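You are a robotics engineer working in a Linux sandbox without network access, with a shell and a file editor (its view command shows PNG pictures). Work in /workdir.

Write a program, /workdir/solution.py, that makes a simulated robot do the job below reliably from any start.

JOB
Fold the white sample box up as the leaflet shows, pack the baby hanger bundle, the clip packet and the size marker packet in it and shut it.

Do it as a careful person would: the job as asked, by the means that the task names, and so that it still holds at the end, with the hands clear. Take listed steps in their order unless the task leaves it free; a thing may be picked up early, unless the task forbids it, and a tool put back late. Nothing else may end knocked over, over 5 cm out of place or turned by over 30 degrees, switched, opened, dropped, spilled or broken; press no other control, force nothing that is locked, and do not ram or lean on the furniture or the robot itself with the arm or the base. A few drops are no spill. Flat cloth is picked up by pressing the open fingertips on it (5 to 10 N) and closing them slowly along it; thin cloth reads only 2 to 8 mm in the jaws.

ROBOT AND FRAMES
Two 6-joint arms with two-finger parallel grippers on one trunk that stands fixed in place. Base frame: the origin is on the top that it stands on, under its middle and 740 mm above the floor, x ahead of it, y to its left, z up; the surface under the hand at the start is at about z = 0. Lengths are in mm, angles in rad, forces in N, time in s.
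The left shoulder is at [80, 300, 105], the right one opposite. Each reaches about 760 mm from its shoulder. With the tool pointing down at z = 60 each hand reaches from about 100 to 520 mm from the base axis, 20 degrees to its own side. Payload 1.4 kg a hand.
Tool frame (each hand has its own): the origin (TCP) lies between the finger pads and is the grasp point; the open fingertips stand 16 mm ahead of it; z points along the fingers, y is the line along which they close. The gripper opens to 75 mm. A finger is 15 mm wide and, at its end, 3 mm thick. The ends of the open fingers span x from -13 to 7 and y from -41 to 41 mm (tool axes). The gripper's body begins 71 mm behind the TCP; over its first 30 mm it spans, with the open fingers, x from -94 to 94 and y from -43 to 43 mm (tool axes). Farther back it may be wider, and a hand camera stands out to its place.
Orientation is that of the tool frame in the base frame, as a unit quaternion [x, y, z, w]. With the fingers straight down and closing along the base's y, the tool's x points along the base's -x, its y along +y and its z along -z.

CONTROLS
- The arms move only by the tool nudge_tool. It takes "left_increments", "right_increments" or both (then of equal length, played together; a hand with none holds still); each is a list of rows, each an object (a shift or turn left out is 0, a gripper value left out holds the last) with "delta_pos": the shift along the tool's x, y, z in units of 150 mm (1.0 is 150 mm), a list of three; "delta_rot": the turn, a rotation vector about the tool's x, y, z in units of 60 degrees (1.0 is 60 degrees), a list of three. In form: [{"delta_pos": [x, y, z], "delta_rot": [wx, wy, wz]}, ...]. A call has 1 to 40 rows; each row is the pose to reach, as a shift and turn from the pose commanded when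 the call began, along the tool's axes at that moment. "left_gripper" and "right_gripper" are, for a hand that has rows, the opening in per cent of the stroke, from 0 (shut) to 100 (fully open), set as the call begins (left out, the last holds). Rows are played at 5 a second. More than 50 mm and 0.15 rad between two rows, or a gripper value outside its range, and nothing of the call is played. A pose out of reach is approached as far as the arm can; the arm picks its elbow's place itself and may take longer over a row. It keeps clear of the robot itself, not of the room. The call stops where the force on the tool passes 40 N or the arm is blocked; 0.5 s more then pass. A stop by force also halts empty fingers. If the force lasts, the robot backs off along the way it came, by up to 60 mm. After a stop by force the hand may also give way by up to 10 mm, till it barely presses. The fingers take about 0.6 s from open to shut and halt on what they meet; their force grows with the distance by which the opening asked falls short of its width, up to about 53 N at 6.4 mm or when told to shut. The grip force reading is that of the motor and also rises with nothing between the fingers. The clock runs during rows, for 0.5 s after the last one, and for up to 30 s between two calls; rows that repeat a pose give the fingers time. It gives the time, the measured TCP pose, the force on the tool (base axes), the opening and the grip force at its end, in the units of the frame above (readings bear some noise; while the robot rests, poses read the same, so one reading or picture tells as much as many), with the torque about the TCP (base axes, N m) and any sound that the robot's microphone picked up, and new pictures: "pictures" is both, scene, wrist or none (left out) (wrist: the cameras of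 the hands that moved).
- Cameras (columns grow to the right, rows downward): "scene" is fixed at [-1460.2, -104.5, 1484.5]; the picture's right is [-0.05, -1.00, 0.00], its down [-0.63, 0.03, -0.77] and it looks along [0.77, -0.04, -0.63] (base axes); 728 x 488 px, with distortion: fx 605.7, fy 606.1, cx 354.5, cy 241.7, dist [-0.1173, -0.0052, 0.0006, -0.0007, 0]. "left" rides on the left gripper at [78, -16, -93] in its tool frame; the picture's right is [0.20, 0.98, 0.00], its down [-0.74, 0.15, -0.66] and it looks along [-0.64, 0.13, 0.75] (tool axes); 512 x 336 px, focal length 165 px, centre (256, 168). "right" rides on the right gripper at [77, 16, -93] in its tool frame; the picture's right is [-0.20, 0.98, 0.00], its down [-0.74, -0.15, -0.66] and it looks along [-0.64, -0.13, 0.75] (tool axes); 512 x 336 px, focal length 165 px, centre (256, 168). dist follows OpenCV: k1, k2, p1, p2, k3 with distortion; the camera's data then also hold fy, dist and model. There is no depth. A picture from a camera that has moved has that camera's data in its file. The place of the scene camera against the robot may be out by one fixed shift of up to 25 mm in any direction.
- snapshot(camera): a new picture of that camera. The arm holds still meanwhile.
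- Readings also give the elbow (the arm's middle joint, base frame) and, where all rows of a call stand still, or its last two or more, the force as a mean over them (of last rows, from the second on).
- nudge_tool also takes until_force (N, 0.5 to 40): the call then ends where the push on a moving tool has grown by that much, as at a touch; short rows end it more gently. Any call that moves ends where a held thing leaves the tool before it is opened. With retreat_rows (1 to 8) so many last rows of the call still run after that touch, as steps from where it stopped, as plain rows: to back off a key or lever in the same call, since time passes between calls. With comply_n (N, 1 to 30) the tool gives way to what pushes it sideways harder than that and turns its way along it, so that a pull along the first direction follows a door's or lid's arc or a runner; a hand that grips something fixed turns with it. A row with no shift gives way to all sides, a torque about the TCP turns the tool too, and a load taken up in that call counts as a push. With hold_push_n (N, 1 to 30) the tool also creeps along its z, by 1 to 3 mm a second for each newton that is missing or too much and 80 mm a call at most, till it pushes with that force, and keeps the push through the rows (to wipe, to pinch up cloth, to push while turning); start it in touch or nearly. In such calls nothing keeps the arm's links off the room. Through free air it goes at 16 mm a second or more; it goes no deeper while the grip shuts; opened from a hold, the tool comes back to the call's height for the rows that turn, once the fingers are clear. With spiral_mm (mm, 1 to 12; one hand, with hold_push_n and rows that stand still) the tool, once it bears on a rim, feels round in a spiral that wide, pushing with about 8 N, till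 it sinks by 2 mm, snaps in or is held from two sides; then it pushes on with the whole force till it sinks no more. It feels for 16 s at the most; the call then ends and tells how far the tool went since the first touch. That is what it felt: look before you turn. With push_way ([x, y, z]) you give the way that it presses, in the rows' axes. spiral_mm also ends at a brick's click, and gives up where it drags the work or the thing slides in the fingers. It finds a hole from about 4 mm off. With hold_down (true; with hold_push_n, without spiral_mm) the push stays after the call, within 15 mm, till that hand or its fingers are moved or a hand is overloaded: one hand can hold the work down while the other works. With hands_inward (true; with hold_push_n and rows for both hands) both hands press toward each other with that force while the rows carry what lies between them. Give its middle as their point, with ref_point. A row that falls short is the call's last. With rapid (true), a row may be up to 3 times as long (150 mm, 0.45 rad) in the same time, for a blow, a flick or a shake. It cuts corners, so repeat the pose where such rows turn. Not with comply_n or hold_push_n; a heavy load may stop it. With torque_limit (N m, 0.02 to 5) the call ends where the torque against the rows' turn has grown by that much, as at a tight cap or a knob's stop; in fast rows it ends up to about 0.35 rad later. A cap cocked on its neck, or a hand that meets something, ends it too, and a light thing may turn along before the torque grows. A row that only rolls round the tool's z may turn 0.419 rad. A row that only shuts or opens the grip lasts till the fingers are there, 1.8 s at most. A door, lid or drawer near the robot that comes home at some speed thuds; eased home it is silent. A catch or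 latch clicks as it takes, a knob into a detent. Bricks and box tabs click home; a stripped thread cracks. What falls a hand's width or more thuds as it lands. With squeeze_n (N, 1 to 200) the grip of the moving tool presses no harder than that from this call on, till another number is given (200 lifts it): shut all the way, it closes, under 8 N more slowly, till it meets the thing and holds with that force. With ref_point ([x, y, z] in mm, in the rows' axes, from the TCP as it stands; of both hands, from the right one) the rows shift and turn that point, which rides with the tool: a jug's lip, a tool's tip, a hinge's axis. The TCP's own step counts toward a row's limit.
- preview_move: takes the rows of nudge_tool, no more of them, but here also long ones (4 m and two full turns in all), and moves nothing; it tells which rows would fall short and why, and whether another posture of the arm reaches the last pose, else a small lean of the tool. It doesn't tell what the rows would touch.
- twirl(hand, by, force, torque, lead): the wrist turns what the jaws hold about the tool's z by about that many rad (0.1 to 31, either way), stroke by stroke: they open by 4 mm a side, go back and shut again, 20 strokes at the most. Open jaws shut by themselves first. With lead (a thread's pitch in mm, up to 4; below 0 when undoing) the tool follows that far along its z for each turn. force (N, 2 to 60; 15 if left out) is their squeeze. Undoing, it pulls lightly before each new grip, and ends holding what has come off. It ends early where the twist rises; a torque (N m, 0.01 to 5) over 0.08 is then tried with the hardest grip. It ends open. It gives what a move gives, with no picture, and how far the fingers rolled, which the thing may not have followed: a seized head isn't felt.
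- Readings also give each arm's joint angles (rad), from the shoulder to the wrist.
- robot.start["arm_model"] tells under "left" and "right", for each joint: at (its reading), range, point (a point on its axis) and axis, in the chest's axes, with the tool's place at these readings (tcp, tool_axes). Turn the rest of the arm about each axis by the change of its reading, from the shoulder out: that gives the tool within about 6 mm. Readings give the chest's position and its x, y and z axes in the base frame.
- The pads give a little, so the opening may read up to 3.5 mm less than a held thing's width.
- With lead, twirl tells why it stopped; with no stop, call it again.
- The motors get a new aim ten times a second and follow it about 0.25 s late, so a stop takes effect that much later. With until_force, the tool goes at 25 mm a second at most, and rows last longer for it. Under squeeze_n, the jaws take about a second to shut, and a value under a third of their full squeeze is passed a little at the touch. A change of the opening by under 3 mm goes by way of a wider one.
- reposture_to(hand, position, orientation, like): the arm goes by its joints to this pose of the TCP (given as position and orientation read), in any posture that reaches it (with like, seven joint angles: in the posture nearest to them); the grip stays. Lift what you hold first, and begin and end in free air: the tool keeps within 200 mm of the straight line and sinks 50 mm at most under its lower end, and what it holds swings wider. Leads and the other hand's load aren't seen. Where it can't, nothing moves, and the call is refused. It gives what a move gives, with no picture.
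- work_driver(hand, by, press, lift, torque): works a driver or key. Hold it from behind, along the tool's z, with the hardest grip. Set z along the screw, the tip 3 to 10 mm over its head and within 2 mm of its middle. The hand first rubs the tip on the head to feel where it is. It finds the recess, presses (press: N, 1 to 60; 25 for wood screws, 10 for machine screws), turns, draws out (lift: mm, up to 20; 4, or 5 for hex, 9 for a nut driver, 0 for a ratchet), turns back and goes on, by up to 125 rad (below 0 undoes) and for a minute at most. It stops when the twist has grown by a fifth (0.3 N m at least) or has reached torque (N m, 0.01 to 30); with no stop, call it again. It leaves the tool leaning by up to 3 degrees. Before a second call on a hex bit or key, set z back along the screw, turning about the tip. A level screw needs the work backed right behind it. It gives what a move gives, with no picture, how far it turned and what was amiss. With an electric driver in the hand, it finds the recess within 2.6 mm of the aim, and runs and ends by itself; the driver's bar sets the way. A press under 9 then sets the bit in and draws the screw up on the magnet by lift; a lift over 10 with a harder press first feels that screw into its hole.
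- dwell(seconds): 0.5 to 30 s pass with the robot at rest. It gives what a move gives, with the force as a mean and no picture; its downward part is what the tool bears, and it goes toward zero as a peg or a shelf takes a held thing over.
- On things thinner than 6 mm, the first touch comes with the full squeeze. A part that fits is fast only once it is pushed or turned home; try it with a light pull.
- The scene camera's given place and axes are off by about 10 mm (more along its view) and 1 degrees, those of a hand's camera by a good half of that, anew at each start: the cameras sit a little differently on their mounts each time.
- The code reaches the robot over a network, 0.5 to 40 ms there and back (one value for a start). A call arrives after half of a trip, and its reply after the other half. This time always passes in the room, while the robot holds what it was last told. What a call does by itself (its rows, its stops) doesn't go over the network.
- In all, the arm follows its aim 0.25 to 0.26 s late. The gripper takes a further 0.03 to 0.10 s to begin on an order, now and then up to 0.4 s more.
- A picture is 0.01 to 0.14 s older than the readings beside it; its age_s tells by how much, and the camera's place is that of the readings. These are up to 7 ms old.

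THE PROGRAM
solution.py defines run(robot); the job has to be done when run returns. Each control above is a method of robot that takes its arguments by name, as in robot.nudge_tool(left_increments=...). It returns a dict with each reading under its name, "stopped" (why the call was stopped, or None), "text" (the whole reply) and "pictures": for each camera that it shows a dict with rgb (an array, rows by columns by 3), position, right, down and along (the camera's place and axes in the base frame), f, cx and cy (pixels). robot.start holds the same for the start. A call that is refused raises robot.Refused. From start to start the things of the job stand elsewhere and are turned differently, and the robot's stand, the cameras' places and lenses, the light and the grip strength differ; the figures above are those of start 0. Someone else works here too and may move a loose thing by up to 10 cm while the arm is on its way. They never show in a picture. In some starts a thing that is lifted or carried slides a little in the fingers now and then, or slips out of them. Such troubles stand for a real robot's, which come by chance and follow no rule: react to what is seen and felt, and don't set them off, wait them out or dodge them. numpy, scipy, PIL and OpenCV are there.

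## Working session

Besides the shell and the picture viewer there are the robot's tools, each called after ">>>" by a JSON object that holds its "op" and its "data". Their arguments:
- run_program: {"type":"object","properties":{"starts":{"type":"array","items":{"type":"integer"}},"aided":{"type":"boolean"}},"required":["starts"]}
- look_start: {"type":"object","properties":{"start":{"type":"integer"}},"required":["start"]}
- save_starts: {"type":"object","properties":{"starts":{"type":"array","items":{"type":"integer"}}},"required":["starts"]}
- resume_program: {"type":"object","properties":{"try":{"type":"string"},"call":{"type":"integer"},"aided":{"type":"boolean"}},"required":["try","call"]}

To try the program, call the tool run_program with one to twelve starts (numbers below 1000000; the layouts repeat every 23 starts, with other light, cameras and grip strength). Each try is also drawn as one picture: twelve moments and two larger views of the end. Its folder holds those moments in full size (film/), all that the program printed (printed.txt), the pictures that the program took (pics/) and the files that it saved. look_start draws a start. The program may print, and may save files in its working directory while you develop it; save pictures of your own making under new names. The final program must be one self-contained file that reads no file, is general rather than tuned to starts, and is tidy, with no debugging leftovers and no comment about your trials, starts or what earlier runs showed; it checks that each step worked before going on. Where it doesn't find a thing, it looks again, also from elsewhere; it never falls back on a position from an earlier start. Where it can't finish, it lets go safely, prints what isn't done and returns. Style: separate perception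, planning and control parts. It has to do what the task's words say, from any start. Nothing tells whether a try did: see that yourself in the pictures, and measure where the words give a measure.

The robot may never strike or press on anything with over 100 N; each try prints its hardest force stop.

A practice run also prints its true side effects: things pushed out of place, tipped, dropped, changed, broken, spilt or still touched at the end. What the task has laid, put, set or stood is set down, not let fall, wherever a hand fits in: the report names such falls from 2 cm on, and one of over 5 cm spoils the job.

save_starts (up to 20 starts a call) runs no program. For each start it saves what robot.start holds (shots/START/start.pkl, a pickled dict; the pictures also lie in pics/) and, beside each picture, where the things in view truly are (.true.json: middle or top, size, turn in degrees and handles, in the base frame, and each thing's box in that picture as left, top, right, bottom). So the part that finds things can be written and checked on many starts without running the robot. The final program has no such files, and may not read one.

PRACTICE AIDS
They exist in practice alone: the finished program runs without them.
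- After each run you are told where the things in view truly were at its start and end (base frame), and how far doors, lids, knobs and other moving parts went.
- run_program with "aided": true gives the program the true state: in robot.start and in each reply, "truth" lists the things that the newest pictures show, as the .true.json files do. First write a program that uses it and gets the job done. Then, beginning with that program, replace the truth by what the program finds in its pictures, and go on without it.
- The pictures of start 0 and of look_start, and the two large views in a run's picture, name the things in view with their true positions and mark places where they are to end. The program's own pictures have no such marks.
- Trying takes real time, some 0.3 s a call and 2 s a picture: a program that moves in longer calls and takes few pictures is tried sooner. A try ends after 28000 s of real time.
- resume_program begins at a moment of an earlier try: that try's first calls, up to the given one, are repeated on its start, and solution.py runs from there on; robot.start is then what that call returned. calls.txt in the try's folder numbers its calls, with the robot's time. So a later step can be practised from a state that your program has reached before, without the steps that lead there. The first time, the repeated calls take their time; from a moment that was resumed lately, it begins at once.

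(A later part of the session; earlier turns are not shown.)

```bash
cd /workdir && cat src/c_planning.py | tail -n +421; cat src/g_job.py
```

```text
def styles(name, leans=LEANS):
    return [Style(*each) for each in itertools.product(GRIP_PLACES[name], leans, (0, 1))]


def reaching(hand, point, pitch, roll=0.0):
    """The tool with its fingertips at a point, pitched outward from the arm's base."""
    bearing = np.degrees(np.arctan2(*(point - ARM_BASE[hand])[1::-1]))
    return shift(*point) @ turn(Z, bearing) @ turn(Y, -pitch) @ turn(Z, roll) @ DOWN @ shift(*-FINGERTIP)


def unrolled(box, name):
    """The box as it is once a fingertip presses by a panel's crease: the narrow wall top then lies flat."""
    if name != 'inner wall':
        return box
    return box.folded({'wall top': 0.0, name: box.angles['wall top'] + box.angles[name]})


def stroke_choice(box, name):
    """One fingertip presses beside the crease, the other takes the panel's edge, and the hand rolls inward."""
    crease, length = box.crease(name), PANELS[name].length
    touched = FRONT if name in FRONT else (name,)
    return Choice('right', styles(name, (-10, 0, 10) if name in FRONT else LEANS), lambda style: [
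        Key(style.stroking(crease, -3, 70), 70, box, touched, style.pressing(PRESS, 70)),
        *[Key(style.stroking(crease, tilt, length, 0), length, box, touched, style.pressing(PRESS, length)) for tilt in (30, 60)],
        Key(style.holding(crease, 90, length + 15), 50, box, touched)], Style.dislike)


SIDE_OVER, SIDE_GRIP = 147.0, 30.0


def side_choice(box, name):
    crease = box.crease(name)
    return Choice('right', styles(name), lambda style: [
        Key(style.holding(crease, 72, 80), 44, box, (name,)), Key(style.holding(crease, 72, SIDE_GRIP), 44, box, (name,)),
        Key(style.holding(crease, SIDE_OVER, SIDE_GRIP, 4), 3, box.folded({name: SIDE_OVER}), (name,))], Style.dislike)


WING_OVER, WING_GRIP, WING_TILT = 162.0, 34.0, 46.0
WING_OPENING = (WING_GRIP * sind(WING_OVER) - 1.5 * cosd(WING_OVER) - 1.5) / sind(WING_TILT) - 3


def wing_pressed(style, crease):
    """The inner fingertip stands on the lid, and the outer one holds the wing nearly flat above it."""
    y, z = apply(turn(X, WING_OVER), (0, WING_GRIP, -1.5))[1:]
    return style.tool(crease, y - WING_OPENING * cosd(WING_TILT), z - WING_OPENING * sind(WING_TILT), WING_TILT, WING_OPENING)


def wing_choice(box, name):
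    crease = box.crease(name)
    return Choice('right', styles(name), lambda style: [
        Key(style.holding(crease, 72, 72), 44, box, (name,)), Key(style.holding(crease, 72, WING_GRIP), 44, box, (name,)),
        Key(wing_pressed(style, crease), WING_OPENING, box, (name,))], Style.dislike)


EAR_OVER = 150.0


class EarWay(NamedTuple):
    """The hand takes an ear from above, askew if the wrist needs that, and turns it as far as end."""
    lean: float
    flip: int
    askew: float
    end: float

    def tool(self, box, name, angle, depth=30.0, askew=0.0):
        crease = box.crease(name)
        up = np.sign(crease[2, 0])
        style = Style(up * (27 - depth), up * self.lean, self.flip)
        slant_outward = style.holding(crease, 0, 30)[:3, 0] @ crease[:3, 1] < 0
        return style.holding(crease, angle, 30 if slant_outward else 46, askew)


def ear_rest(most):
    return 0.63 * most - 10


def ear_choice(box, name):
    now, touched = box.angles[name], (name, PANELS[name].parent)
    ends = [end for end in (EAR_OVER, 125, 110, 95, 80) if ear_rest(end) > now + 10 or end == EAR_OVER]
    ways = [EarWay(*each) for each in itertools.product((60, 75, 90, 105, 120), (0, 1), (0, 12, 24), ends)]
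    return Choice('right', ways, lambda way: [
        Key(way.tool(box, name, now, -12, way.askew), 50, box, touched),
        Key(way.tool(box, name, now, 30, way.askew), 50, box, touched),
        Key(way.tool(box, name, (now + way.askew + way.end) / 2), 3, box, touched),
        Key(way.tool(box, name, way.end + 2), 3, box, touched),
        Key(way.tool(box, name, max(ear_rest(way.end), now + way.askew), -12), 20, box, touched)],
        lambda way: 0.02 * (abs(way.lean - 90) + way.askew + EAR_OVER - way.end) + 0.5 * (way.end < EAR_OVER))


def ears_choices(box, names):
    """An ear may take two grips, so both where it starts and where it is half folded must be in reach."""
    return [ear_choice(each, name) for name in names for each in (box, box.folded({name: 40.0}))]


PIN_SPOTS, PIN_FORCE = [(50, 240), (0, 240), (80, 280), (30, 300), (50, 350)], 24.0


def pin_choice(box):
    """The left hand presses on the flat lid, so that the box stays where it is."""
    def keys(option):
        tool = reaching('left', apply(box.place, (*option[0], CARD)), option[1])
        return [Key(shift(z=30) @ tool, 0, box), Key(tool, 0, box, (), (-PIN_FORCE * Z, FINGERTIP))]
    return Choice('left', itertools.product(PIN_SPOTS, (0, 15, 25, 35)), keys,
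                  lambda option: 0.005 * option[1] + 0.1 * PIN_SPOTS.index(option[0]))


def behind_inner_wall(box):
    """Where the inner fingertip is, from the front wall's crease, when the outer one just clears the inner wall."""
    edge = apply(inverse(box.crease('front wall')) @ box.panel('inner wall'), (0, PANELS['inner wall'].length, 0))
    return max(25.0, edge[1] + 12 - STROKE)


def break_choice(box):
    """As a stroke, for the front wall: the outer finger takes it behind the upright inner wall."""
    crease = box.crease('front wall')
    return Choice('right', styles('front wall', (-10, 0, 10)), lambda style: [
        Key(style.tool(crease, behind_inner_wall(box), 70, 0, 75), 75, box, FRONT),
        *[Key(style.stroking(crease, tilt, width), width, box, FRONT, style.pressing(PRESS + 1, width))
          for tilt, width in ((0, 75), (25, 68), (42, 68))]],
        Style.dislike)


def holding_front(style, box, front, total, radius=24.0):
    """The tool on the inner wall, with the front wall at one angle and the inner wall's slope at another."""
    crease = box.folded({'front wall': front}).crease('inner wall')
    return style.holding(crease, total - front - box.angles['wall top'], radius)


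def front_raising(box):
    return np.linspace((box.angles['front wall'], max(95.0, sum(box.angles[name] for name in FRONT))), (90, 142), 6)


def front_choice(box):
    steps = front_raising(box)
    return Choice('right', styles('front wall', (-10, 0, 10)), lambda style: [
        Key(holding_front(style, box, *steps[0], 62), 55, box, FRONT),
        *[Key(holding_front(style, box, *step), 3, box, FRONT) for step in steps[::2]],
        Key(holding_front(style, box, *steps[-1]), 3, box, FRONT),
        Key(holding_front(style, box, 48, 112, 62), 24, box, FRONT)], Style.dislike)


ROLL_OPENING = 50.0


def rolling_tools(style, box):
    """The inner fingertip pushes the inner wall over; the first pose is just short of it."""
    crease, angles = box.crease('front wall'), np.array([box.angles[name] for name in FRONT])
    steps = [(*angles, 17, 0, 18)]
    steps += [(front, angles[1] + k / 2, min(angles[2] + 4 * k, 78), 17 + k, -k, 1.5)
              for k, front in enumerate(np.linspace(angles[0], 90, 6)[1:], 1)]
    steps += [(90, 12, 78, 25, -5, 1.5), (90, 13, 93, 28, -5, 1.5), (90, 15, 105, 31, -5, 1.5)]
    tools = []
    for *state, along, tilt, off in steps:
        point = apply(inverse(crease) @ box.folded(dict(zip(FRONT, state))).panel('inner wall'), (0, along, -off))
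        tools.append(style.tool(crease, point[1] + 3 * max(0.0, sind(sum(state))), point[2], tilt, ROLL_OPENING))
    return tools


def straddling(style, box, opening, height, palm=0.0):
    """The outer finger against the front wall; with palm = 1 the hand leans so that its body meets the wall's top."""
    side = -1 if style.flip else 1
    leaned = Style(-side * 35 * palm, style.lean + palm * (side * 24 - style.lean), style.flip)
    return leaned.tool(box.crease('front wall'), 1.5 - opening, height, 0, opening)


def roll_choice(box):
    return Choice('right', [Style(0, lean, flip) for lean in (-10, 0, 10) for flip in (0, 1)], lambda style: [
        *[Key(tool, ROLL_OPENING, box, FRONT) for tool in rolling_tools(style, box)[::4]],
        Key(straddling(style, box, 10, 27), 10, box, FRONT),
        Key(straddling(style, box, 10, 18, 1), 10, box, FRONT + FRONT_EARS + SIDES, (-32 * Z, PALM))], Style.dislike)


def sides_choices(box):
    upright = box.folded(dict.fromkeys(SIDES, 86.0))
    return ([stroke_choice(box, name) for name in SIDES if box.angles[name] < 45]
            + [side_choice(upright, name) for name in SIDES])


def front_choices(box):
    """The actions that make the front of the box, each with the box as it will be by then."""
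    creased = box.folded({'inner wall': 60.0, 'wall top': 8.0})
    eared = creased.folded(dict.fromkeys(FRONT_EARS, 84.0))
    return [stroke_choice(box, 'inner wall'), *ears_choices(creased, FRONT_EARS), break_choice(eared),
            front_choice(eared.folded({'front wall': 20.0})), roll_choice(eared.folded({'front wall': 47.0}))]


def wall_tool(style, box, name, radius=34.0):
    if name == 'front wall':
        return style.tool(box.crease(name), -8.3, radius, 0, 10)
    return style.holding(box.crease(name), max(box.angles[name], 72.0), radius)


def wall_choice(box, name, later):
    """The hand takes a wall and follows it through later states of the box."""
    touched = FRONT + FRONT_EARS if name == 'front wall' else (name,)
    return Choice('right', styles(name, (-45, *LEANS, 45)), lambda style: [
        Key(wall_tool(style, box, name, 78), 36, box, touched),
        *[Key(wall_tool(style, each, name, radius), 24, each, touched) for each in [box] + later for radius in (34, 70)]],
        Style.dislike)


def plan_carry(world, box, route):
    """The wall, the style and the part of a route through which one grip can slide the box."""
    plans = []
    for name in SIDES:
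        if box.angles[name] > 45:
            choice = wall_choice(box, name, [box.moved(place) for place in route])
            costs = np.maximum.accumulate(choice.key_costs(world), 1)[:, 4::2] + choice.dislikes[:, None]
            costs += 3.0 * np.arange(len(route))[::-1] ** 0.5
            option, last = np.unravel_index(costs.argmin(), costs.shape)
            plans.append((costs.min(), name, choice.options[option], route[:last + 1]))
    if not plans or min(plans)[0] >= 1000:
        raise Failure('no wall of the box can be gripped')
    return min(plans)[1:]


# ======================================================================================
# Planning: shutting the lid
# ======================================================================================

# How far the lid swings when it is first raised, where it then rests, and how far it has swung when the right hand lets
# go of the front wall, when it takes the lid over from the left, while it bends the tuck, and when the tuck is inside.
SWING_RAISED, SWING_REST = 86.0, 30.0
SWING_FREE, SWING_OVER, SWING_BEND, SWING_IN = 118.0, 136.0, 152.0, 167.0
TUCK_BENT = 112.0


class LidWay(NamedTuple):
    """The left fingertips on the tuck's outer face, pointing forward over the box and downward."""
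    along: float
    yaw: float
    roll: float
    pitches: tuple

    def tool(self, box, swing, off=0.0):
        point = apply(box.swung(swing).panel('tuck'), (self.along, 18, -CARD / 2 - off))
        pitch = np.interp(swing, (30, SWING_OVER), self.pitches)
        return (pose(box.place[:3, :3], point) @ turn(Z, self.yaw) @ turn(X, pitch - 90) @ turn(Z, self.roll - 90)
                @ DOWN @ shift(*-FINGERTIP))

    def start(self, box):
        """Just behind the tuck."""
        return shift(*30 * box.place[:3, 1] + 30 * sind(box.swing) * Z) @ self.tool(box, box.swing)


def lid_choice(box, last):
    ways = itertools.product((70, 80), (15, 0, -15), (-100, -70, 70, 100), itertools.product((15, 30, 45), (30, 40, 50)))
    return Choice('left', [LidWay(*each) for each in ways], lambda way: [
        Key(way.start(box), 0, box),
        *[Key(way.tool(box, swing), 0, box.swung(swing)) for swing in np.linspace(box.swing, last, 5)]],
        lambda way: 0.01 * abs(way.yaw))


def floor_press_choice(box):
    """The right hand presses on the floor while the lid is first raised."""
    def keys(option):
        tool = reaching('right', apply(box.place, (*option[0], CARD)), *option[1:])
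        return [Key(shift(z=80) @ tool, 0, box), Key(tool, 0, box.swung(SWING_RAISED), (), (-PRESS * Z, FINGERTIP))]
    return Choice('right', itertools.product(itertools.product((-40, 0), (-20, -40)), (-10, 0, 15), (0, 60, -60)), keys)


def raising_choices(box):
    return [floor_press_choice(box), lid_choice(box, SWING_RAISED)]


def anchor_tools(style, box):
    """The right hand on the front wall while the lid comes over, and its way out from under the lid."""
    above = wall_tool(style, box, 'front wall', 74)
    return [wall_tool(style, box, 'front wall'), above, shift(*-105 * box.place[:3, 1]) @ above]


def anchor_choice(box):
    touched, late = FRONT + FRONT_EARS, box.swung(SWING_FREE)
    return Choice('right', [Style(*each) for each in itertools.product((45, 60), LEANS, (0, 1))], lambda style: [
        Key(wall_tool(style, box, 'front wall', 84), 36, box, touched),
        *[Key(tool, 28, late, touched) for tool in anchor_tools(style, box)]],
        lambda style: 0.01 * abs(style.lean) + max(0.0, 50 + apply(
            inverse(box.place) @ wall_tool(style, box, 'front wall'), -WRIST_TO_TCP)[0]) / 30)


def corner_grip(style, box, wider=0.0, off=0.0):
    """The tool and its opening with one fingertip on the lid and one on the tuck, astride their crease."""
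    frame = box.crease('front wall')
    lid, tuck = (inverse(frame) @ box.panel(name) for name in ('lid', 'tuck'))
    inner = apply(lid, (0, PANELS['lid'].length - 33, -CARD / 2))
    way = apply(tuck, (0, 26, -CARD / 2)) - inner
    opening = min(STROKE, np.linalg.norm(way) + wider)
    return style.tool(frame, *(inner - off * lid[:3, 2])[1:], np.degrees(np.arctan2(way[2], way[1])), opening), opening


LID_OPENING = 37.0


def lid_pressed(style, box):
    """The inner fingertip stays on the lid; the outer one comes down on the top of the front wall."""
    frame = box.crease('front wall')
    inner = apply(inverse(frame) @ box.panel('lid'), (0, PANELS['lid'].length - 33, -CARD / 2))
    return style.tool(frame, *inner[1:], 3, LID_OPENING)


def corner_choice(box):
    over, bent, shut = box.swung(SWING_OVER), box.folded({'tuck': TUCK_BENT}), box.folded({'tuck': 90.0}).swung(180)
    steps = [(over, 20, 22), (over, 20), (bent.swung(SWING_BEND),), (bent.swung(SWING_IN),)]
    return Choice('right', [Style(*each) for each in itertools.product((40, 55), LEANS, (0, 1))], lambda style: [
        *[Key(*corner_grip(style, *step), step[0]) for step in steps],
        Key(lid_pressed(style, shut), LID_OPENING, shut)], Style.dislike)


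def closing_choices(box):
    return [anchor_choice(box), lid_choice(box, SWING_OVER), corner_choice(box)]


# ======================================================================================
# Planning: the things to pack
# ======================================================================================

PACKED = {'baby hanger bundle': [flat_pose(0, 21, 0)],
          'clip packet': [flat_pose(56, -27, yaw) for yaw in (90, -90)],
          'size marker packet': [flat_pose(-56, -27, yaw) for yaw in (90, -90)]}
HOVER = 80.0


def item_tool(style, name, place, height=2.5):
    return style.tool(place @ shift(y=ITEMS[name].grip_y), 0, height)


def item_opening(name):
    return min(STROKE, ITEMS[name].width + 28)


def transfer_choice(world, hand, name, start, targets, dislikes=None):
    """The hand takes a thing at one place and sets it down at one of the targets, with the same grip."""
    dislikes = np.zeros(len(targets)) if dislikes is None else dislikes
    grips = [Style(0, lean, flip) for lean in (-38, -25, -12, 0, 12, 25) for flip in (0, 1)]
    grips = [style._replace(lean=-style.lean) if style.flip else style for style in grips]
    width = ITEMS[name].width
    return Choice(hand, itertools.product(grips, range(len(targets))), lambda option: [
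        Key(item_tool(option[0], name, place, height), opening, world.box)
        for place, opening in ((start, item_opening(name)), (targets[option[1]], width + 10))
        for height in (HOVER, 2.5)], lambda option: option[0].dislike() + dislikes[option[1]])


def parking_places(world, sights, name, boxes, centre):
    """A spot for a thing, in several turns: on bare table, in the right hand's reach, and clear of the other
    things and of the given boxes, each with its margin."""
    radius = np.linalg.norm(outline_points(ITEMS[name].shape)[:, :2], axis=1).max()
    disc = np.array([(r * cosd(a), r * sind(a), 1.0) for r in (radius / 2, radius) for a in range(0, 360, 30)])
    middles = centre[:3, 3] + np.array([(x, y, 0) for x in range(-240, 241, 15) for y in range(-240, 241, 15)])
    points = middles[:, None] + disc
    room = np.min([world.ground_room(points, [name]) - 25, leaflet_distance(points, world.leaflet).min(1) - 50]
                  + [sphere_distance(points, base_spheres(hand)).min(1) - 80 for hand in HANDS]
                  + [box_distance(points, box).min(1) - margin for box, margin in boxes], 0)
    costs = (np.linalg.norm(middles - centre[:3, 3], axis=1) / 100 + np.maximum(0, 15 - room) / 5
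             + np.maximum(0, np.linalg.norm((middles - ARM_BASE['right'])[:, :2], axis=1) - 430) / 20
             + 4 * (1 - table_share(sights, points * (1, 1, 0))))
    return [flat_pose(*middles[costs.argmin(), :2], yaw) for yaw in range(0, 360, 30)]


def drag_choice(world, hand, name):
    """The shut fingers press on a thing that is too far to be gripped and draw it nearer."""
    start, points = world.items[name], world.item_points(name)
    top = apply(start, (0, ITEMS[name].grip_y, ITEM_HEIGHT))
    inward = unit((ARM_BASE[hand] - top) * (1, 1, 0))
    ways = [length * apply(turn(Z, angle), inward) for length in (40, 80, 120, 160, 200) for angle in (0, 20, -20, 40, -40)]

    def dislike(option):
        swept = points + np.linspace(0.3, 1, 5)[:, None, None] * option[0]
        room = min(world.ground_room(swept, [name]).min(), box_distance(swept, world.box).min())
        left = np.linalg.norm((top + option[0] - ARM_BASE[hand])[:2])
        return 1000 * (room < 10) + max(0.0, 50 - room) / 15 + max(0.0, left - 470) / 25 + 0.01 * (option[1] + abs(option[2]))

    return Choice(hand, itertools.product(ways, (15, 30, 42, 55, 65), (0, 80, -80)), lambda option: [
        Key(reaching(hand, top + step, *option[1:]), 0, world.box) for step in (45 * Z, 0 * Z, option[0])], dislike)


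# ======================================================================================
# The job
# ======================================================================================

FRONT_PLACE = work_place(497, -85, 47)
BACK_PLACE = work_place(520, -65, 50)
WING_PLACE = work_place(700, -85, 50)
TUCK_PLACE = work_place(600, -45, 30)
PACKING_PLACE = work_place(570, -40, 30)
CLOSING_PLACE = work_place(390, -15, 33)
PARKING_PLACE = work_place(130, 160, 0)


class Job:
    def __init__(self, rig):
        self.rig, self.world = rig, rig.world
        self.eyes = Eyes(rig)
        self.hands = Hands(rig, self.eyes)

    def steps(self):
        return [('find the box and the things', self.find_all), ('make room for the box', self.make_room),
                ('fold the sides up', self.fold_sides), ('crease the inner wall', self.crease_inner_wall),
                ('fold the front ears in', self.fold_front_ears), ('fold the front wall up', self.fold_front_wall),
                ('roll the inner wall over', self.lock_front), ('fold the back ears in', self.fold_back_ears),
                ('fold the wings', self.fold_wings), ('fold the tuck', self.fold_tuck),
                ('fold the back wall up', self.fold_back_wall), ('pack the things', self.pack),
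                ('shut the lid', self.shut)]

    def angle(self, name):
        return unrolled(self.world.box, name).angles[name]

    def until(self, done, action, check, tries):
        """Repeat an action, and a look at what it did, till a condition holds."""
        for _ in range(tries):
            if done():
                return
            try:
                action()
            except Failure as trouble:
                print(f'trying again, as {trouble}')
                self.hands.let_go()
            check()
        if not done():
            raise Failure(f'{tries} tries did not do it')

    def fold(self, name, least, action, tries, watch=()):
        """Repeat an action till a crease is seen to be folded by an angle."""
        spans = dict.fromkeys(watch, 20) | {name: 60}
        self.until(lambda: self.angle(name) >= least, action, lambda: self.eyes.look(spans), tries)

    def bring(self, wanted, actions):
        """Slide the box to where some actions are in reach."""
        world = self.world
        goal = choose_place(world, world.box, wanted, actions)
        self.until(lambda: np.all(np.less(gap(world.box.place, goal), (16, 5))), lambda: self.hands.slide(goal),
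                   self.eyes.look, 8)

    def find_all(self):
        self.eyes.survey()
        for name in ITEMS:
            if not self.eyes.spot(name, self.eyes.surveyed):
                self.eyes.search(name)

    def footprints(self):
        """The box as it lies and at the places where it will lie next, each with a margin."""
        box, later = self.world.box, dict.fromkeys(SIDES + FRONT, 90.0)
        if box.angles['back wall'] > 10:
            return [(box.folded({'back wall': 0.0}), 15.0)]
        if box.angles['front wall'] < 45:
            return [(box, 15.0), (Box(FRONT_PLACE), 35.0)]
        return [(box, 15.0), (Box(WING_PLACE, later), 50.0), (Box(TUCK_PLACE, later), 40.0)]

    def move_item(self, name, targets):
        """One move that brings a thing to one of the targets, or else nearer to the right hand."""
        world, arms = self.world, self.rig.arms
        start = world.items[name]
        if targets and transfer_choice(world, 'right', name, start, targets).best(world, alone=True)[0] < 2 * POOR:
            self.hands.rest(arms['left'])
            return self.hands.transfer(arms['right'], name, targets)
        sights = [card_sight(view, world.errors) for view in self.eyes.surveyed if view.hand]
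        spots = parking_places(world, sights, name, self.footprints(), PARKING_PLACE)
        costs = {hand: transfer_choice(world, hand, name, start, spots).best(world, alone=True)[0] for hand in HANDS}
        hand = min(HANDS, key=lambda each: min(costs[each], 2 * POOR) + np.linalg.norm(start[:3, 3] - ARM_BASE[each]) / 50)
        self.hands.rest(arms[other_hand(hand)])
        if costs[hand] < 2 * POOR:
            return self.hands.transfer(arms[hand], name, spots)
        return self.hands.drag(arms[hand], name)

    def make_room(self, fetch=False):
        """Park the things that lie in the box's way; with fetch also those that the box would cut off."""
        def clear(name):
            points = self.world.item_points(name)
            beyond_box = apply(inverse(self.world.box.place), points)[:, 1].max() < -100
            return not (fetch and beyond_box) and all(box_distance(points, box).min() > margin - 10
                                                      for box, margin in self.footprints())

        for name in ITEMS:
            self.until(lambda: clear(name), lambda: self.move_item(name, []), lambda: None, 6)
        self.hands.rest(self.hands.left)

    def lift(self, name, least):
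        self.fold(name, least, lambda: self.hands.stroke(name), 6)

    def fold_sides(self):
        """Lift the sides that are in reach, so that the box can be slid by them to where the rest is in reach."""
        costs = {name: lifting_cost(self.world, self.world.box, name) for name in SIDES}
        self.lift(min(SIDES, key=costs.get), 48)
        self.bring(FRONT_PLACE, sides_choices)
        for name in sorted(SIDES, key=self.angle):
            self.lift(name, 48)
        for name in SIDES:
            self.fold(name, 84, lambda: self.hands.bend_side(name), 3)

    def crease_inner_wall(self):
        def stroke():
            self.bring(FRONT_PLACE, front_choices)
            self.hands.stroke('inner wall')

        self.fold('inner wall', 55, stroke, 7)

    def pinned(self, action, *arguments):
        self.hands.pin()
        action(*arguments)

    def fold_ears(self, names):
        for name in names[::-1]:
            self.fold(name, 79, lambda: self.pinned(self.hands.bend_ear, name), 5)

    def fold_front_ears(self):
        self.eyes.look(dict.fromkeys(FRONT_EARS, 30))
        self.fold_ears(FRONT_EARS)

    def fold_front_wall(self):
        self.fold('front wall', 12, lambda: self.pinned(self.hands.break_front), 3, ['inner wall'])
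        self.fold('front wall', 38, lambda: self.pinned(self.hands.raise_front), 3, ['inner wall'])

    def lock_front(self):
        self.fold('front wall', 82, lambda: self.pinned(self.hands.roll_inner_wall), 4)

    def fold_back_ears(self):
        self.eyes.look(dict.fromkeys(BACK_EARS, 30))
        self.bring(BACK_PLACE, lambda box: ears_choices(box, BACK_EARS) + [pin_choice(box)])
        self.fold_ears(BACK_EARS)
        self.hands.rest(self.hands.left)

    def fold_wings(self):
        self.make_room(fetch=True)
        self.bring(WING_PLACE, lambda box: [choice(box, name) for name in WINGS for choice in (stroke_choice, wing_choice)])
        for name in WINGS[::-1]:
            self.lift(name, 46)
            self.fold(name, 86, lambda: self.hands.bend_wing(name), 3)

    def fold_tuck(self):
        self.bring(TUCK_PLACE, lambda box: [stroke_choice(box, 'tuck')])
        self.lift('tuck', 55)

    def fold_back_wall(self):
        self.bring(PACKING_PLACE, raising_choices)
        self.fold('back wall', 20, self.hands.raise_lid, 3)

    def packed(self, name):
        points = apply(inverse(self.world.box.place), self.world.item_points(name))
        return np.all(np.abs(points[:, :2]) < (110, 88))

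    def pack(self):
        for name in ITEMS:
            self.until(lambda: self.packed(name),
                       lambda: self.move_item(name, [self.world.box.place @ shift(z=CARD) @ place for place in PACKED[name]]),
                       lambda: None, 7)

    def shut(self):
        pass


def run(robot):
    job = Job(Rig(robot, World()))
    steps = job.steps()
    for index, (_, step) in enumerate(steps):
        try:
            step()
        except Failure as trouble:
            print(f'Gave up, as {trouble}. Not done: {", ".join(what for what, _ in steps[index:])}.')
            break
```

View /workdir/runs/062_start12/film.png

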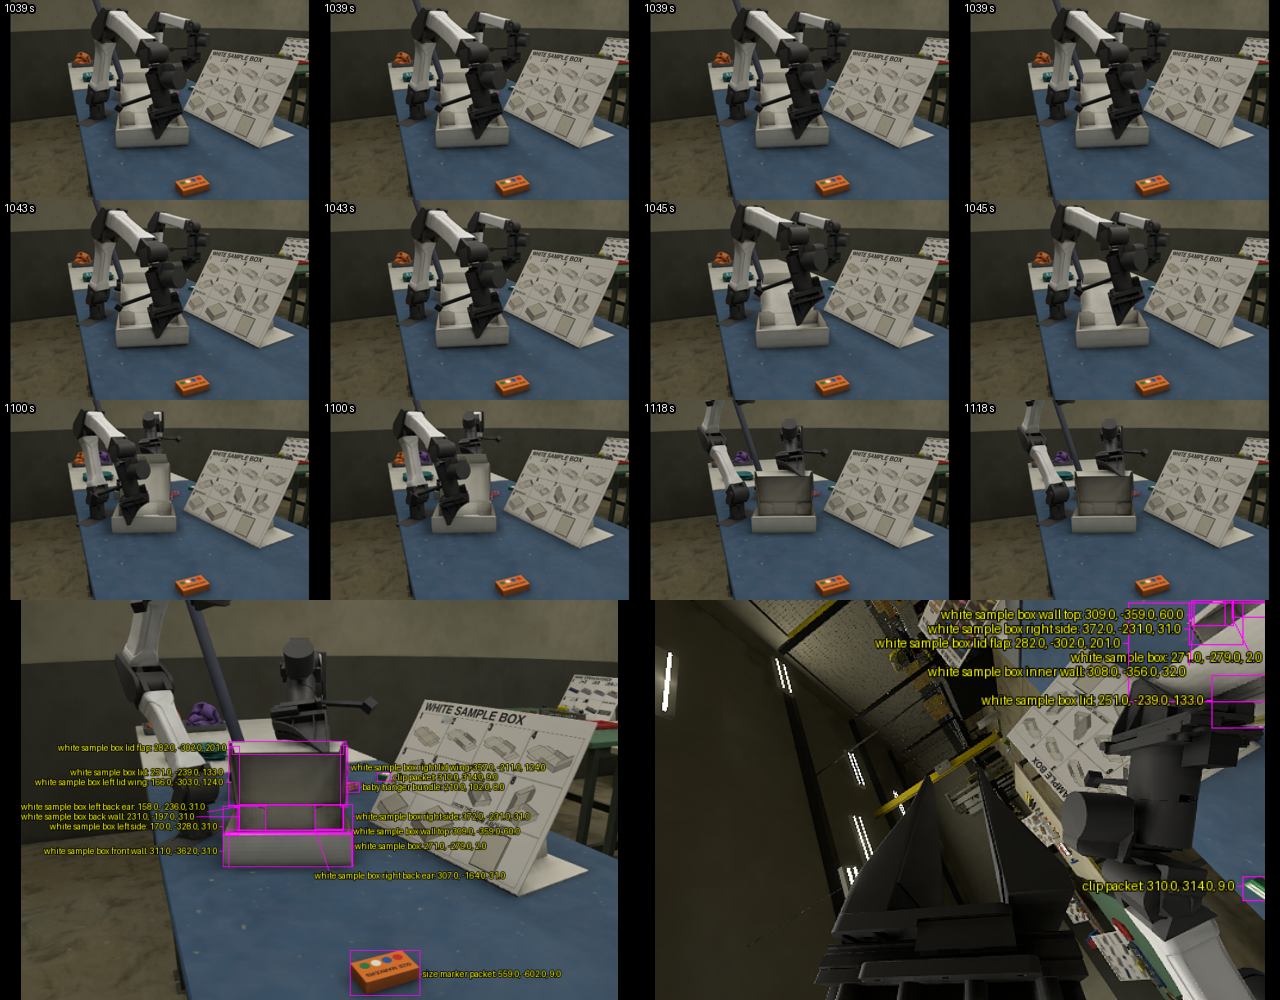

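```bash
cd /workdir && cat v/h.py; cat exp/dev.py
```

```text
import os;os.chdir('/workdir/v');import sys;sys.path.insert(0,'/workdir/v');sys.path.insert(0,'/workdir')
from solution import *
import solution as S;print=S._print
def CK(folder,n=None):
    folder=folder if '/' in folder else '/workdir/runs/'+folder
    f=sorted(glob.glob(folder+'/ck/*'));f=[x for x in f if n is None or int(x[-8:-4])<=n][-1]
    ck=pickle.load(open(f,'rb'));w=World();set_state(w,ck['world']);D.th=ck['th'];D.G=ck['G']
    for h,a in ck['arms'].items(): w.bodies[h]=standing_spheres(h,a['read']+joint_errors(h,a['read'],w.errors[h]),a['opening'])
    return w,ck
def why(c,w,n=3):
    q=joints_for(c.hand,c.tools);m=joint_margin(q);K=c.key_costs(w)
    for i in np.argsort(K.sum(1)+c.dislikes-1e-3*m.min(1))[:n]:
        print(c.options[i],'cost',K[i],'margin',m[i].round());k=m[i].argmin();print('    q',np.degrees(q[i,k]).round(),'clear',[int(w.clearance(c.hand,q[i,k],key.opening,key.box,key.touched)) for k,key in enumerate(c.keys) if m[i,k]>-80],'own',self_clearance(c.hand,q[i]).round())
def overlay(v,w,boxes,scale=2,names=None):
    im=cv2.resize(v.rgb[...,::-1].copy(),None,fx=scale,fy=scale,interpolation=cv2.INTER_CUBIC);C=v.camera(w.errors)
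    for b,col in zip(boxes,((0,0,255),(0,255,0),(255,0,0))):
        e=Edges(v,C,b.frames(),w.leaflet)
        for p,o in zip(e.pixels,e.outline): cv2.circle(im,tuple(((p+.5)*scale).astype(int)),2 if o else 1,col,-1)
    cv2.putText(im,str(v.n),(5,20),0,.7,(0,255,255),2);return im
def sheet(ims,name='/workdir/v/o.png',cols=2):
    ims=ims+[np.zeros_like(ims[0])]*(-len(ims)%cols);cv2.imwrite(name,np.vstack([np.hstack(ims[i:i+cols]) for i in range(0,len(ims),cols)]))


# ---------------- development wrapper ----------------
import pickle,os,sys,time,traceback,glob
np.set_printoptions(suppress=True,precision=1,linewidth=220)
CFG=dict(first=0,last=99,resume=None)
def I(v): return '['+' '.join(str(int(round(x))) for x in v)+']'
def NM(t): return t['name'].replace('white sample box','').replace('lid flap','tuck').strip() or 'box'
def AB(n): return ''.join(w[0] for w in n.split())
def UV(T): p=apply(turn(Z,43),T[:3,3]);return '(%.0f %.0f %.0f)'%(p[0],p[1],yaw_of(T))
class D: G=np.eye(4);n=0;th={};clock=0;log=[];shown={};job=None;brief=[];lines=open('full.txt','w')
def say(*a,brief=False):
    t=' '.join(map(str,a));D.lines.write(f'{D.n} {t}\n');D.lines.flush()
    if brief: D.brief.append(f'{D.n} {t}'[:200])
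_print=print
def print(*a): say(*a,brief=True)
class Proxy:
    def __init__(s,r): s.r=r;s.start=r.start;s.Refused=r.Refused;s.note(r.start)
    def note(s,r):
        if r.get('truth'): D.th=D.th|{NM(t):t for t in r['truth']}
        D.clock=r.get('clock',D.clock)
    def __getattr__(s,k):
        def f(**a):
            r=getattr(s.r,k)(**a);D.n+=1;s.note(r)
            for l in r['text'].split('\n'):
                if 'heard' in l or 'short by' in l: say('  !!',l[:170],brief='click' not in l)
            return r
        return f
def true_box():
    b=D.th.get('box')
    return b and Box(D.G@flat_pose(*b['centre'][:2],b['yaw']),{n:t['now'] for n,t in D.th.items() if 'now' in t and n in PANELS})
def true_place(n): t=D.th.get(n);return t and D.G@flat_pose(*t['centre'][:2],t['yaw'])
def tell(tag,a):
    tb=true_box() or a.rig.world.box
    if not tb: return
    Bi=inverse(tb.place);R=Bi[:3,:3];T=a.tool
    ch={n:v for n,v in tb.angles.items() if abs(v-D.shown.get(n,0))>1.0};D.shown.update(ch)
    bs=UV(tb.place)+(f" t{D.th['box']['tilt']}" if D.th.get('box',{}).get('tilt') else '')
    say(f"  {a.hand[0]}:{tag} tip{I(apply(Bi@T,FINGERTIP))} e{I(R@(T[:3,3]-a.aim[:3,3]))}{gap(T,a.aim)[1]:.0f}d F{I(R@a.force)} g{a.opening:.1f}",bs if bs!=D.shown.get('bs') else '',*[f'{AB(n)}={v:.0f}' for n,v in ch.items()]);D.shown['bs']=bs
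def patch(cls,name):
    def deco(f):
        old=getattr(cls,name);setattr(cls,name,lambda *a,**k:f(old,*a,**k))
    return deco
@patch(Rig,'send')
def _(old,s,rows,**o):
    fr=[f for f in traceback.extract_stack() if f.name not in('<lambda>','_','play','move','stay','follow','send','nudge','persist')][-1]
    try: old(s,rows,**o)
    finally:
        for h in rows: tell(f'{fr.name}:{fr.lineno}',s.arms[h])
@patch(Rig,'view')
def _(old,s,camera):
    v=old(s,camera);v.n=D.n;w=s.world
    rec=dict(n=D.n,camera=camera,picture=D.pic|{'rgb':cv2.imencode('.png',v.rgb)[1]},screens=v.screens,joints=v.joints,opening=s.arms[camera].opening if v.hand else 0,th=D.th)
    os.makedirs('views',exist_ok=True);pickle.dump(rec,open(f'views/{D.n:04d}.pkl','wb'));return v
@patch(View,'__init__')
def _(old,s,picture,*a,**k): D.pic=dict(picture);old(s,picture,*a,**k)
def state(w): return dict(box=w.box and (w.box.place,w.box.angles),leaflet=w.leaflet,items=dict(w.items),errors=dict(w.errors))
def box_error(b):
    t=true_box()
    if not t: return '',False
    d=inverse(t.place)@b.place;e={n:b.angles[n]-t.angles[n] for n in CREASES}
    bad=np.hypot(*d[:2,3])>5 or abs(yaw_of(d))>2 or max(abs(v) for n,v in e.items() if n not in('wall top','inner wall'))>10 or abs(e['wall top']+e['inner wall'])>12
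    return 'err(%.1f %.1f %.1f) '%(d[0,3],d[1,3],yaw_of(d))+' '.join(f'{AB(n)}{t.angles[n]:.0f}{v:+.0f}' for n,v in e.items() if abs(v)>2.5),bad
@patch(Eyes,'read')
def _(old,s,views,spans):
    t=time.process_time();st=state(s.world);f=old(s,views,spans);D.fit=f
    D.log.append(dict(kind='read',views=[v.n for v in views],spans=spans,world=st,th=D.th));pickle.dump(D.log,open('log.pkl','wb'))
    say('   read',[v.n for v in views],'agree %.2f/%.0f'%(f.agreement(),f.weights.sum()),'doubt',*['%s%.1f'%(AB(n) if n!='yaw' else 'w',v) for n,v in f.doubt.items() if n in spans or n in('x','y','yaw')],box_error(f.box)[0],'cpu%.1f'%(time.process_time()-t));return f
@patch(Eyes,'look')
def _(old,s,*a,**k):
    old(s,*a,**k);txt,bad=box_error(s.world.box)
    if bad: say('BAD look',txt,brief=True)
@patch(Eyes,'glance')
def _(old,s,hand):
    D.log.append(dict(kind='glance',views=[D.n+2],spans={},world=state(s.world),th=D.th));old(s,hand)
def item_error(w,name):
    t=true_place(name)
    if t is None or name not in w.items: return ''
    d=inverse(t)@w.items[name];return 'err(%.1f %.1f %.1f)'%(d[0,3],d[1,3],wrap(2*yaw_of(d))/2 if ITEMS[name].solid else yaw_of(d))
@patch(Eyes,'check')
def _(old,s,hand,name):
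    D.log.append(dict(kind='check',views=[D.n+2],name=name,world=state(s.world),th=D.th));old(s,hand,name);say('   check',name,UV(s.world.items[name]),item_error(s.world,name))
@patch(Eyes,'spot')
def _(old,s,name,views,*a):
    D.log.append(dict(kind='spot',views=[v.n for v in views],name=name,world=state(s.world),th=D.th))
    r=old(s,name,views,*a);say('   spot',name,r,UV(s.world.items[name]) if r else '',item_error(s.world,name));return r
@patch(Eyes,'calibrate')
def _(old,s,hand):
    w=s.world;r=old(s,hand);say(' calibrated',hand,w.errors[hand],box_error(w.box)[0])
    if hand=='right' and true_box(): D.G=w.box.place@inverse(true_box().place)
_fl=find_leaflet
def find_leaflet(*a):
    r=_fl(*a);t=true_place('leaflet')
    if t is not None:
        say(' leaflet',UV(r),UV(t))
        if gap(r,t)[0]>25 or gap(r,t)[1]>6:
            say('BAD leaflet',UV(r),UV(t),brief=True)
    return r
@patch(Choice,'best')
def _(old,s,*a,**k):
    r=old(s,*a,**k)
    if len(a)==1: say('   choice %.1f'%r[0],r[1])
    return r
for _n in [n for n in vars(Hands) if n[0]!='_' and n not in('choose','approach','expect','pinch','take_panel','leave_panel','take_wall','leave_wall','hover','persist','lift_off','let_go','roll_up','level')]:
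    @patch(Hands,_n)
    def _(old,s,*a,**k):
        checkpoint(old.__name__);say(' >',old.__name__,*[x if isinstance(x,(str,int,float)) else UV(x) if getattr(x,'shape',0)==(4,4) else getattr(x,'hand','') for x in a]);return old(s,*a,**k)
def checkpoint(tag):
    j=D.job;os.makedirs('ck',exist_ok=True)
    pickle.dump(dict(n=D.n,step=D.step,tag=tag,world=state(j.world),th=D.th,clicks=j.rig.clicks,G=D.G,home=D.home,surveyed=[v.n for v in j.eyes.surveyed],arms={h:{k:v for k,v in vars(a).items() if k!='rig'} for h,a in j.rig.arms.items()}),open(f'ck/{D.n:04d}.pkl','wb'))
def load_view(folder,n):
    r=pickle.load(open(f'{folder}/views/{n:04d}.pkl','rb'));v=View(r['picture']|{'rgb':cv2.imdecode(r['picture']['rgb'],1)},r['screens'],r['camera'] if r['camera'] in HANDS else None,r['joints'],r['opening']);v.n=n;return v
def set_state(w,st): w.box=st['box'] and Box(*st['box']);w.leaflet=st['leaflet'];w.items=dict(st['items']);w.errors=dict(st['errors'])
def run(robot):
    t0=time.time();D.step=0;D.home=os.getcwd();ck=None
    resumed=robot.start['clock']>1
    if CFG['resume'] and resumed: ck=pickle.load(open('/workdir/runs/%s/ck/%04d.pkl'%CFG['resume'],'rb'));D.n=ck['n'];D.th=ck['th']
    job=D.job=Job(Rig(Proxy(robot),World()))
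    if ck:
        set_state(job.world,ck['world']);D.step=ck['step'];D.G=ck['G'];D.home=ck['home'];job.eyes.surveyed=[load_view(D.home,n) for n in ck['surveyed']]
        for h,a in job.rig.arms.items():
            for k in('goal','lead','give','command','trim'): setattr(a,k,ck['arms'][h][k])
        job.rig.wait(.5)
    try:
        if 'experiment' in globals() and resumed: experiment(job)
        else:
            if ck and job.world.box: job.eyes.look()
            for D.step,(what,step) in list(enumerate(job.steps()))[max(D.step,CFG['first']):(CFG.get('rlast',99) if resumed else CFG['last'])+1]:
                checkpoint('step');say('==',D.step,what,'t%.0f'%D.clock);step()
            D.step+=1
        checkpoint('end');say('END',brief=True)
    except Exception as e:
        say('FAIL step',D.step,repr(e),[(f.name,f.lineno) for f in traceback.extract_tb(e.__traceback__) if f.name not in('_','<lambda>')][1:],brief=True);say(traceback.format_exc())
    pickle.dump(D.log,open('log.pkl','wb'))
    import resource
    say('sim %.0f real %.0f cpu %.0f mem %.0f'%(D.clock,time.time()-t0,time.process_time(),resource.getrusage(0).ru_maxrss/1024),brief=True)
    _print('\n'.join(D.brief[-8:]))
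```

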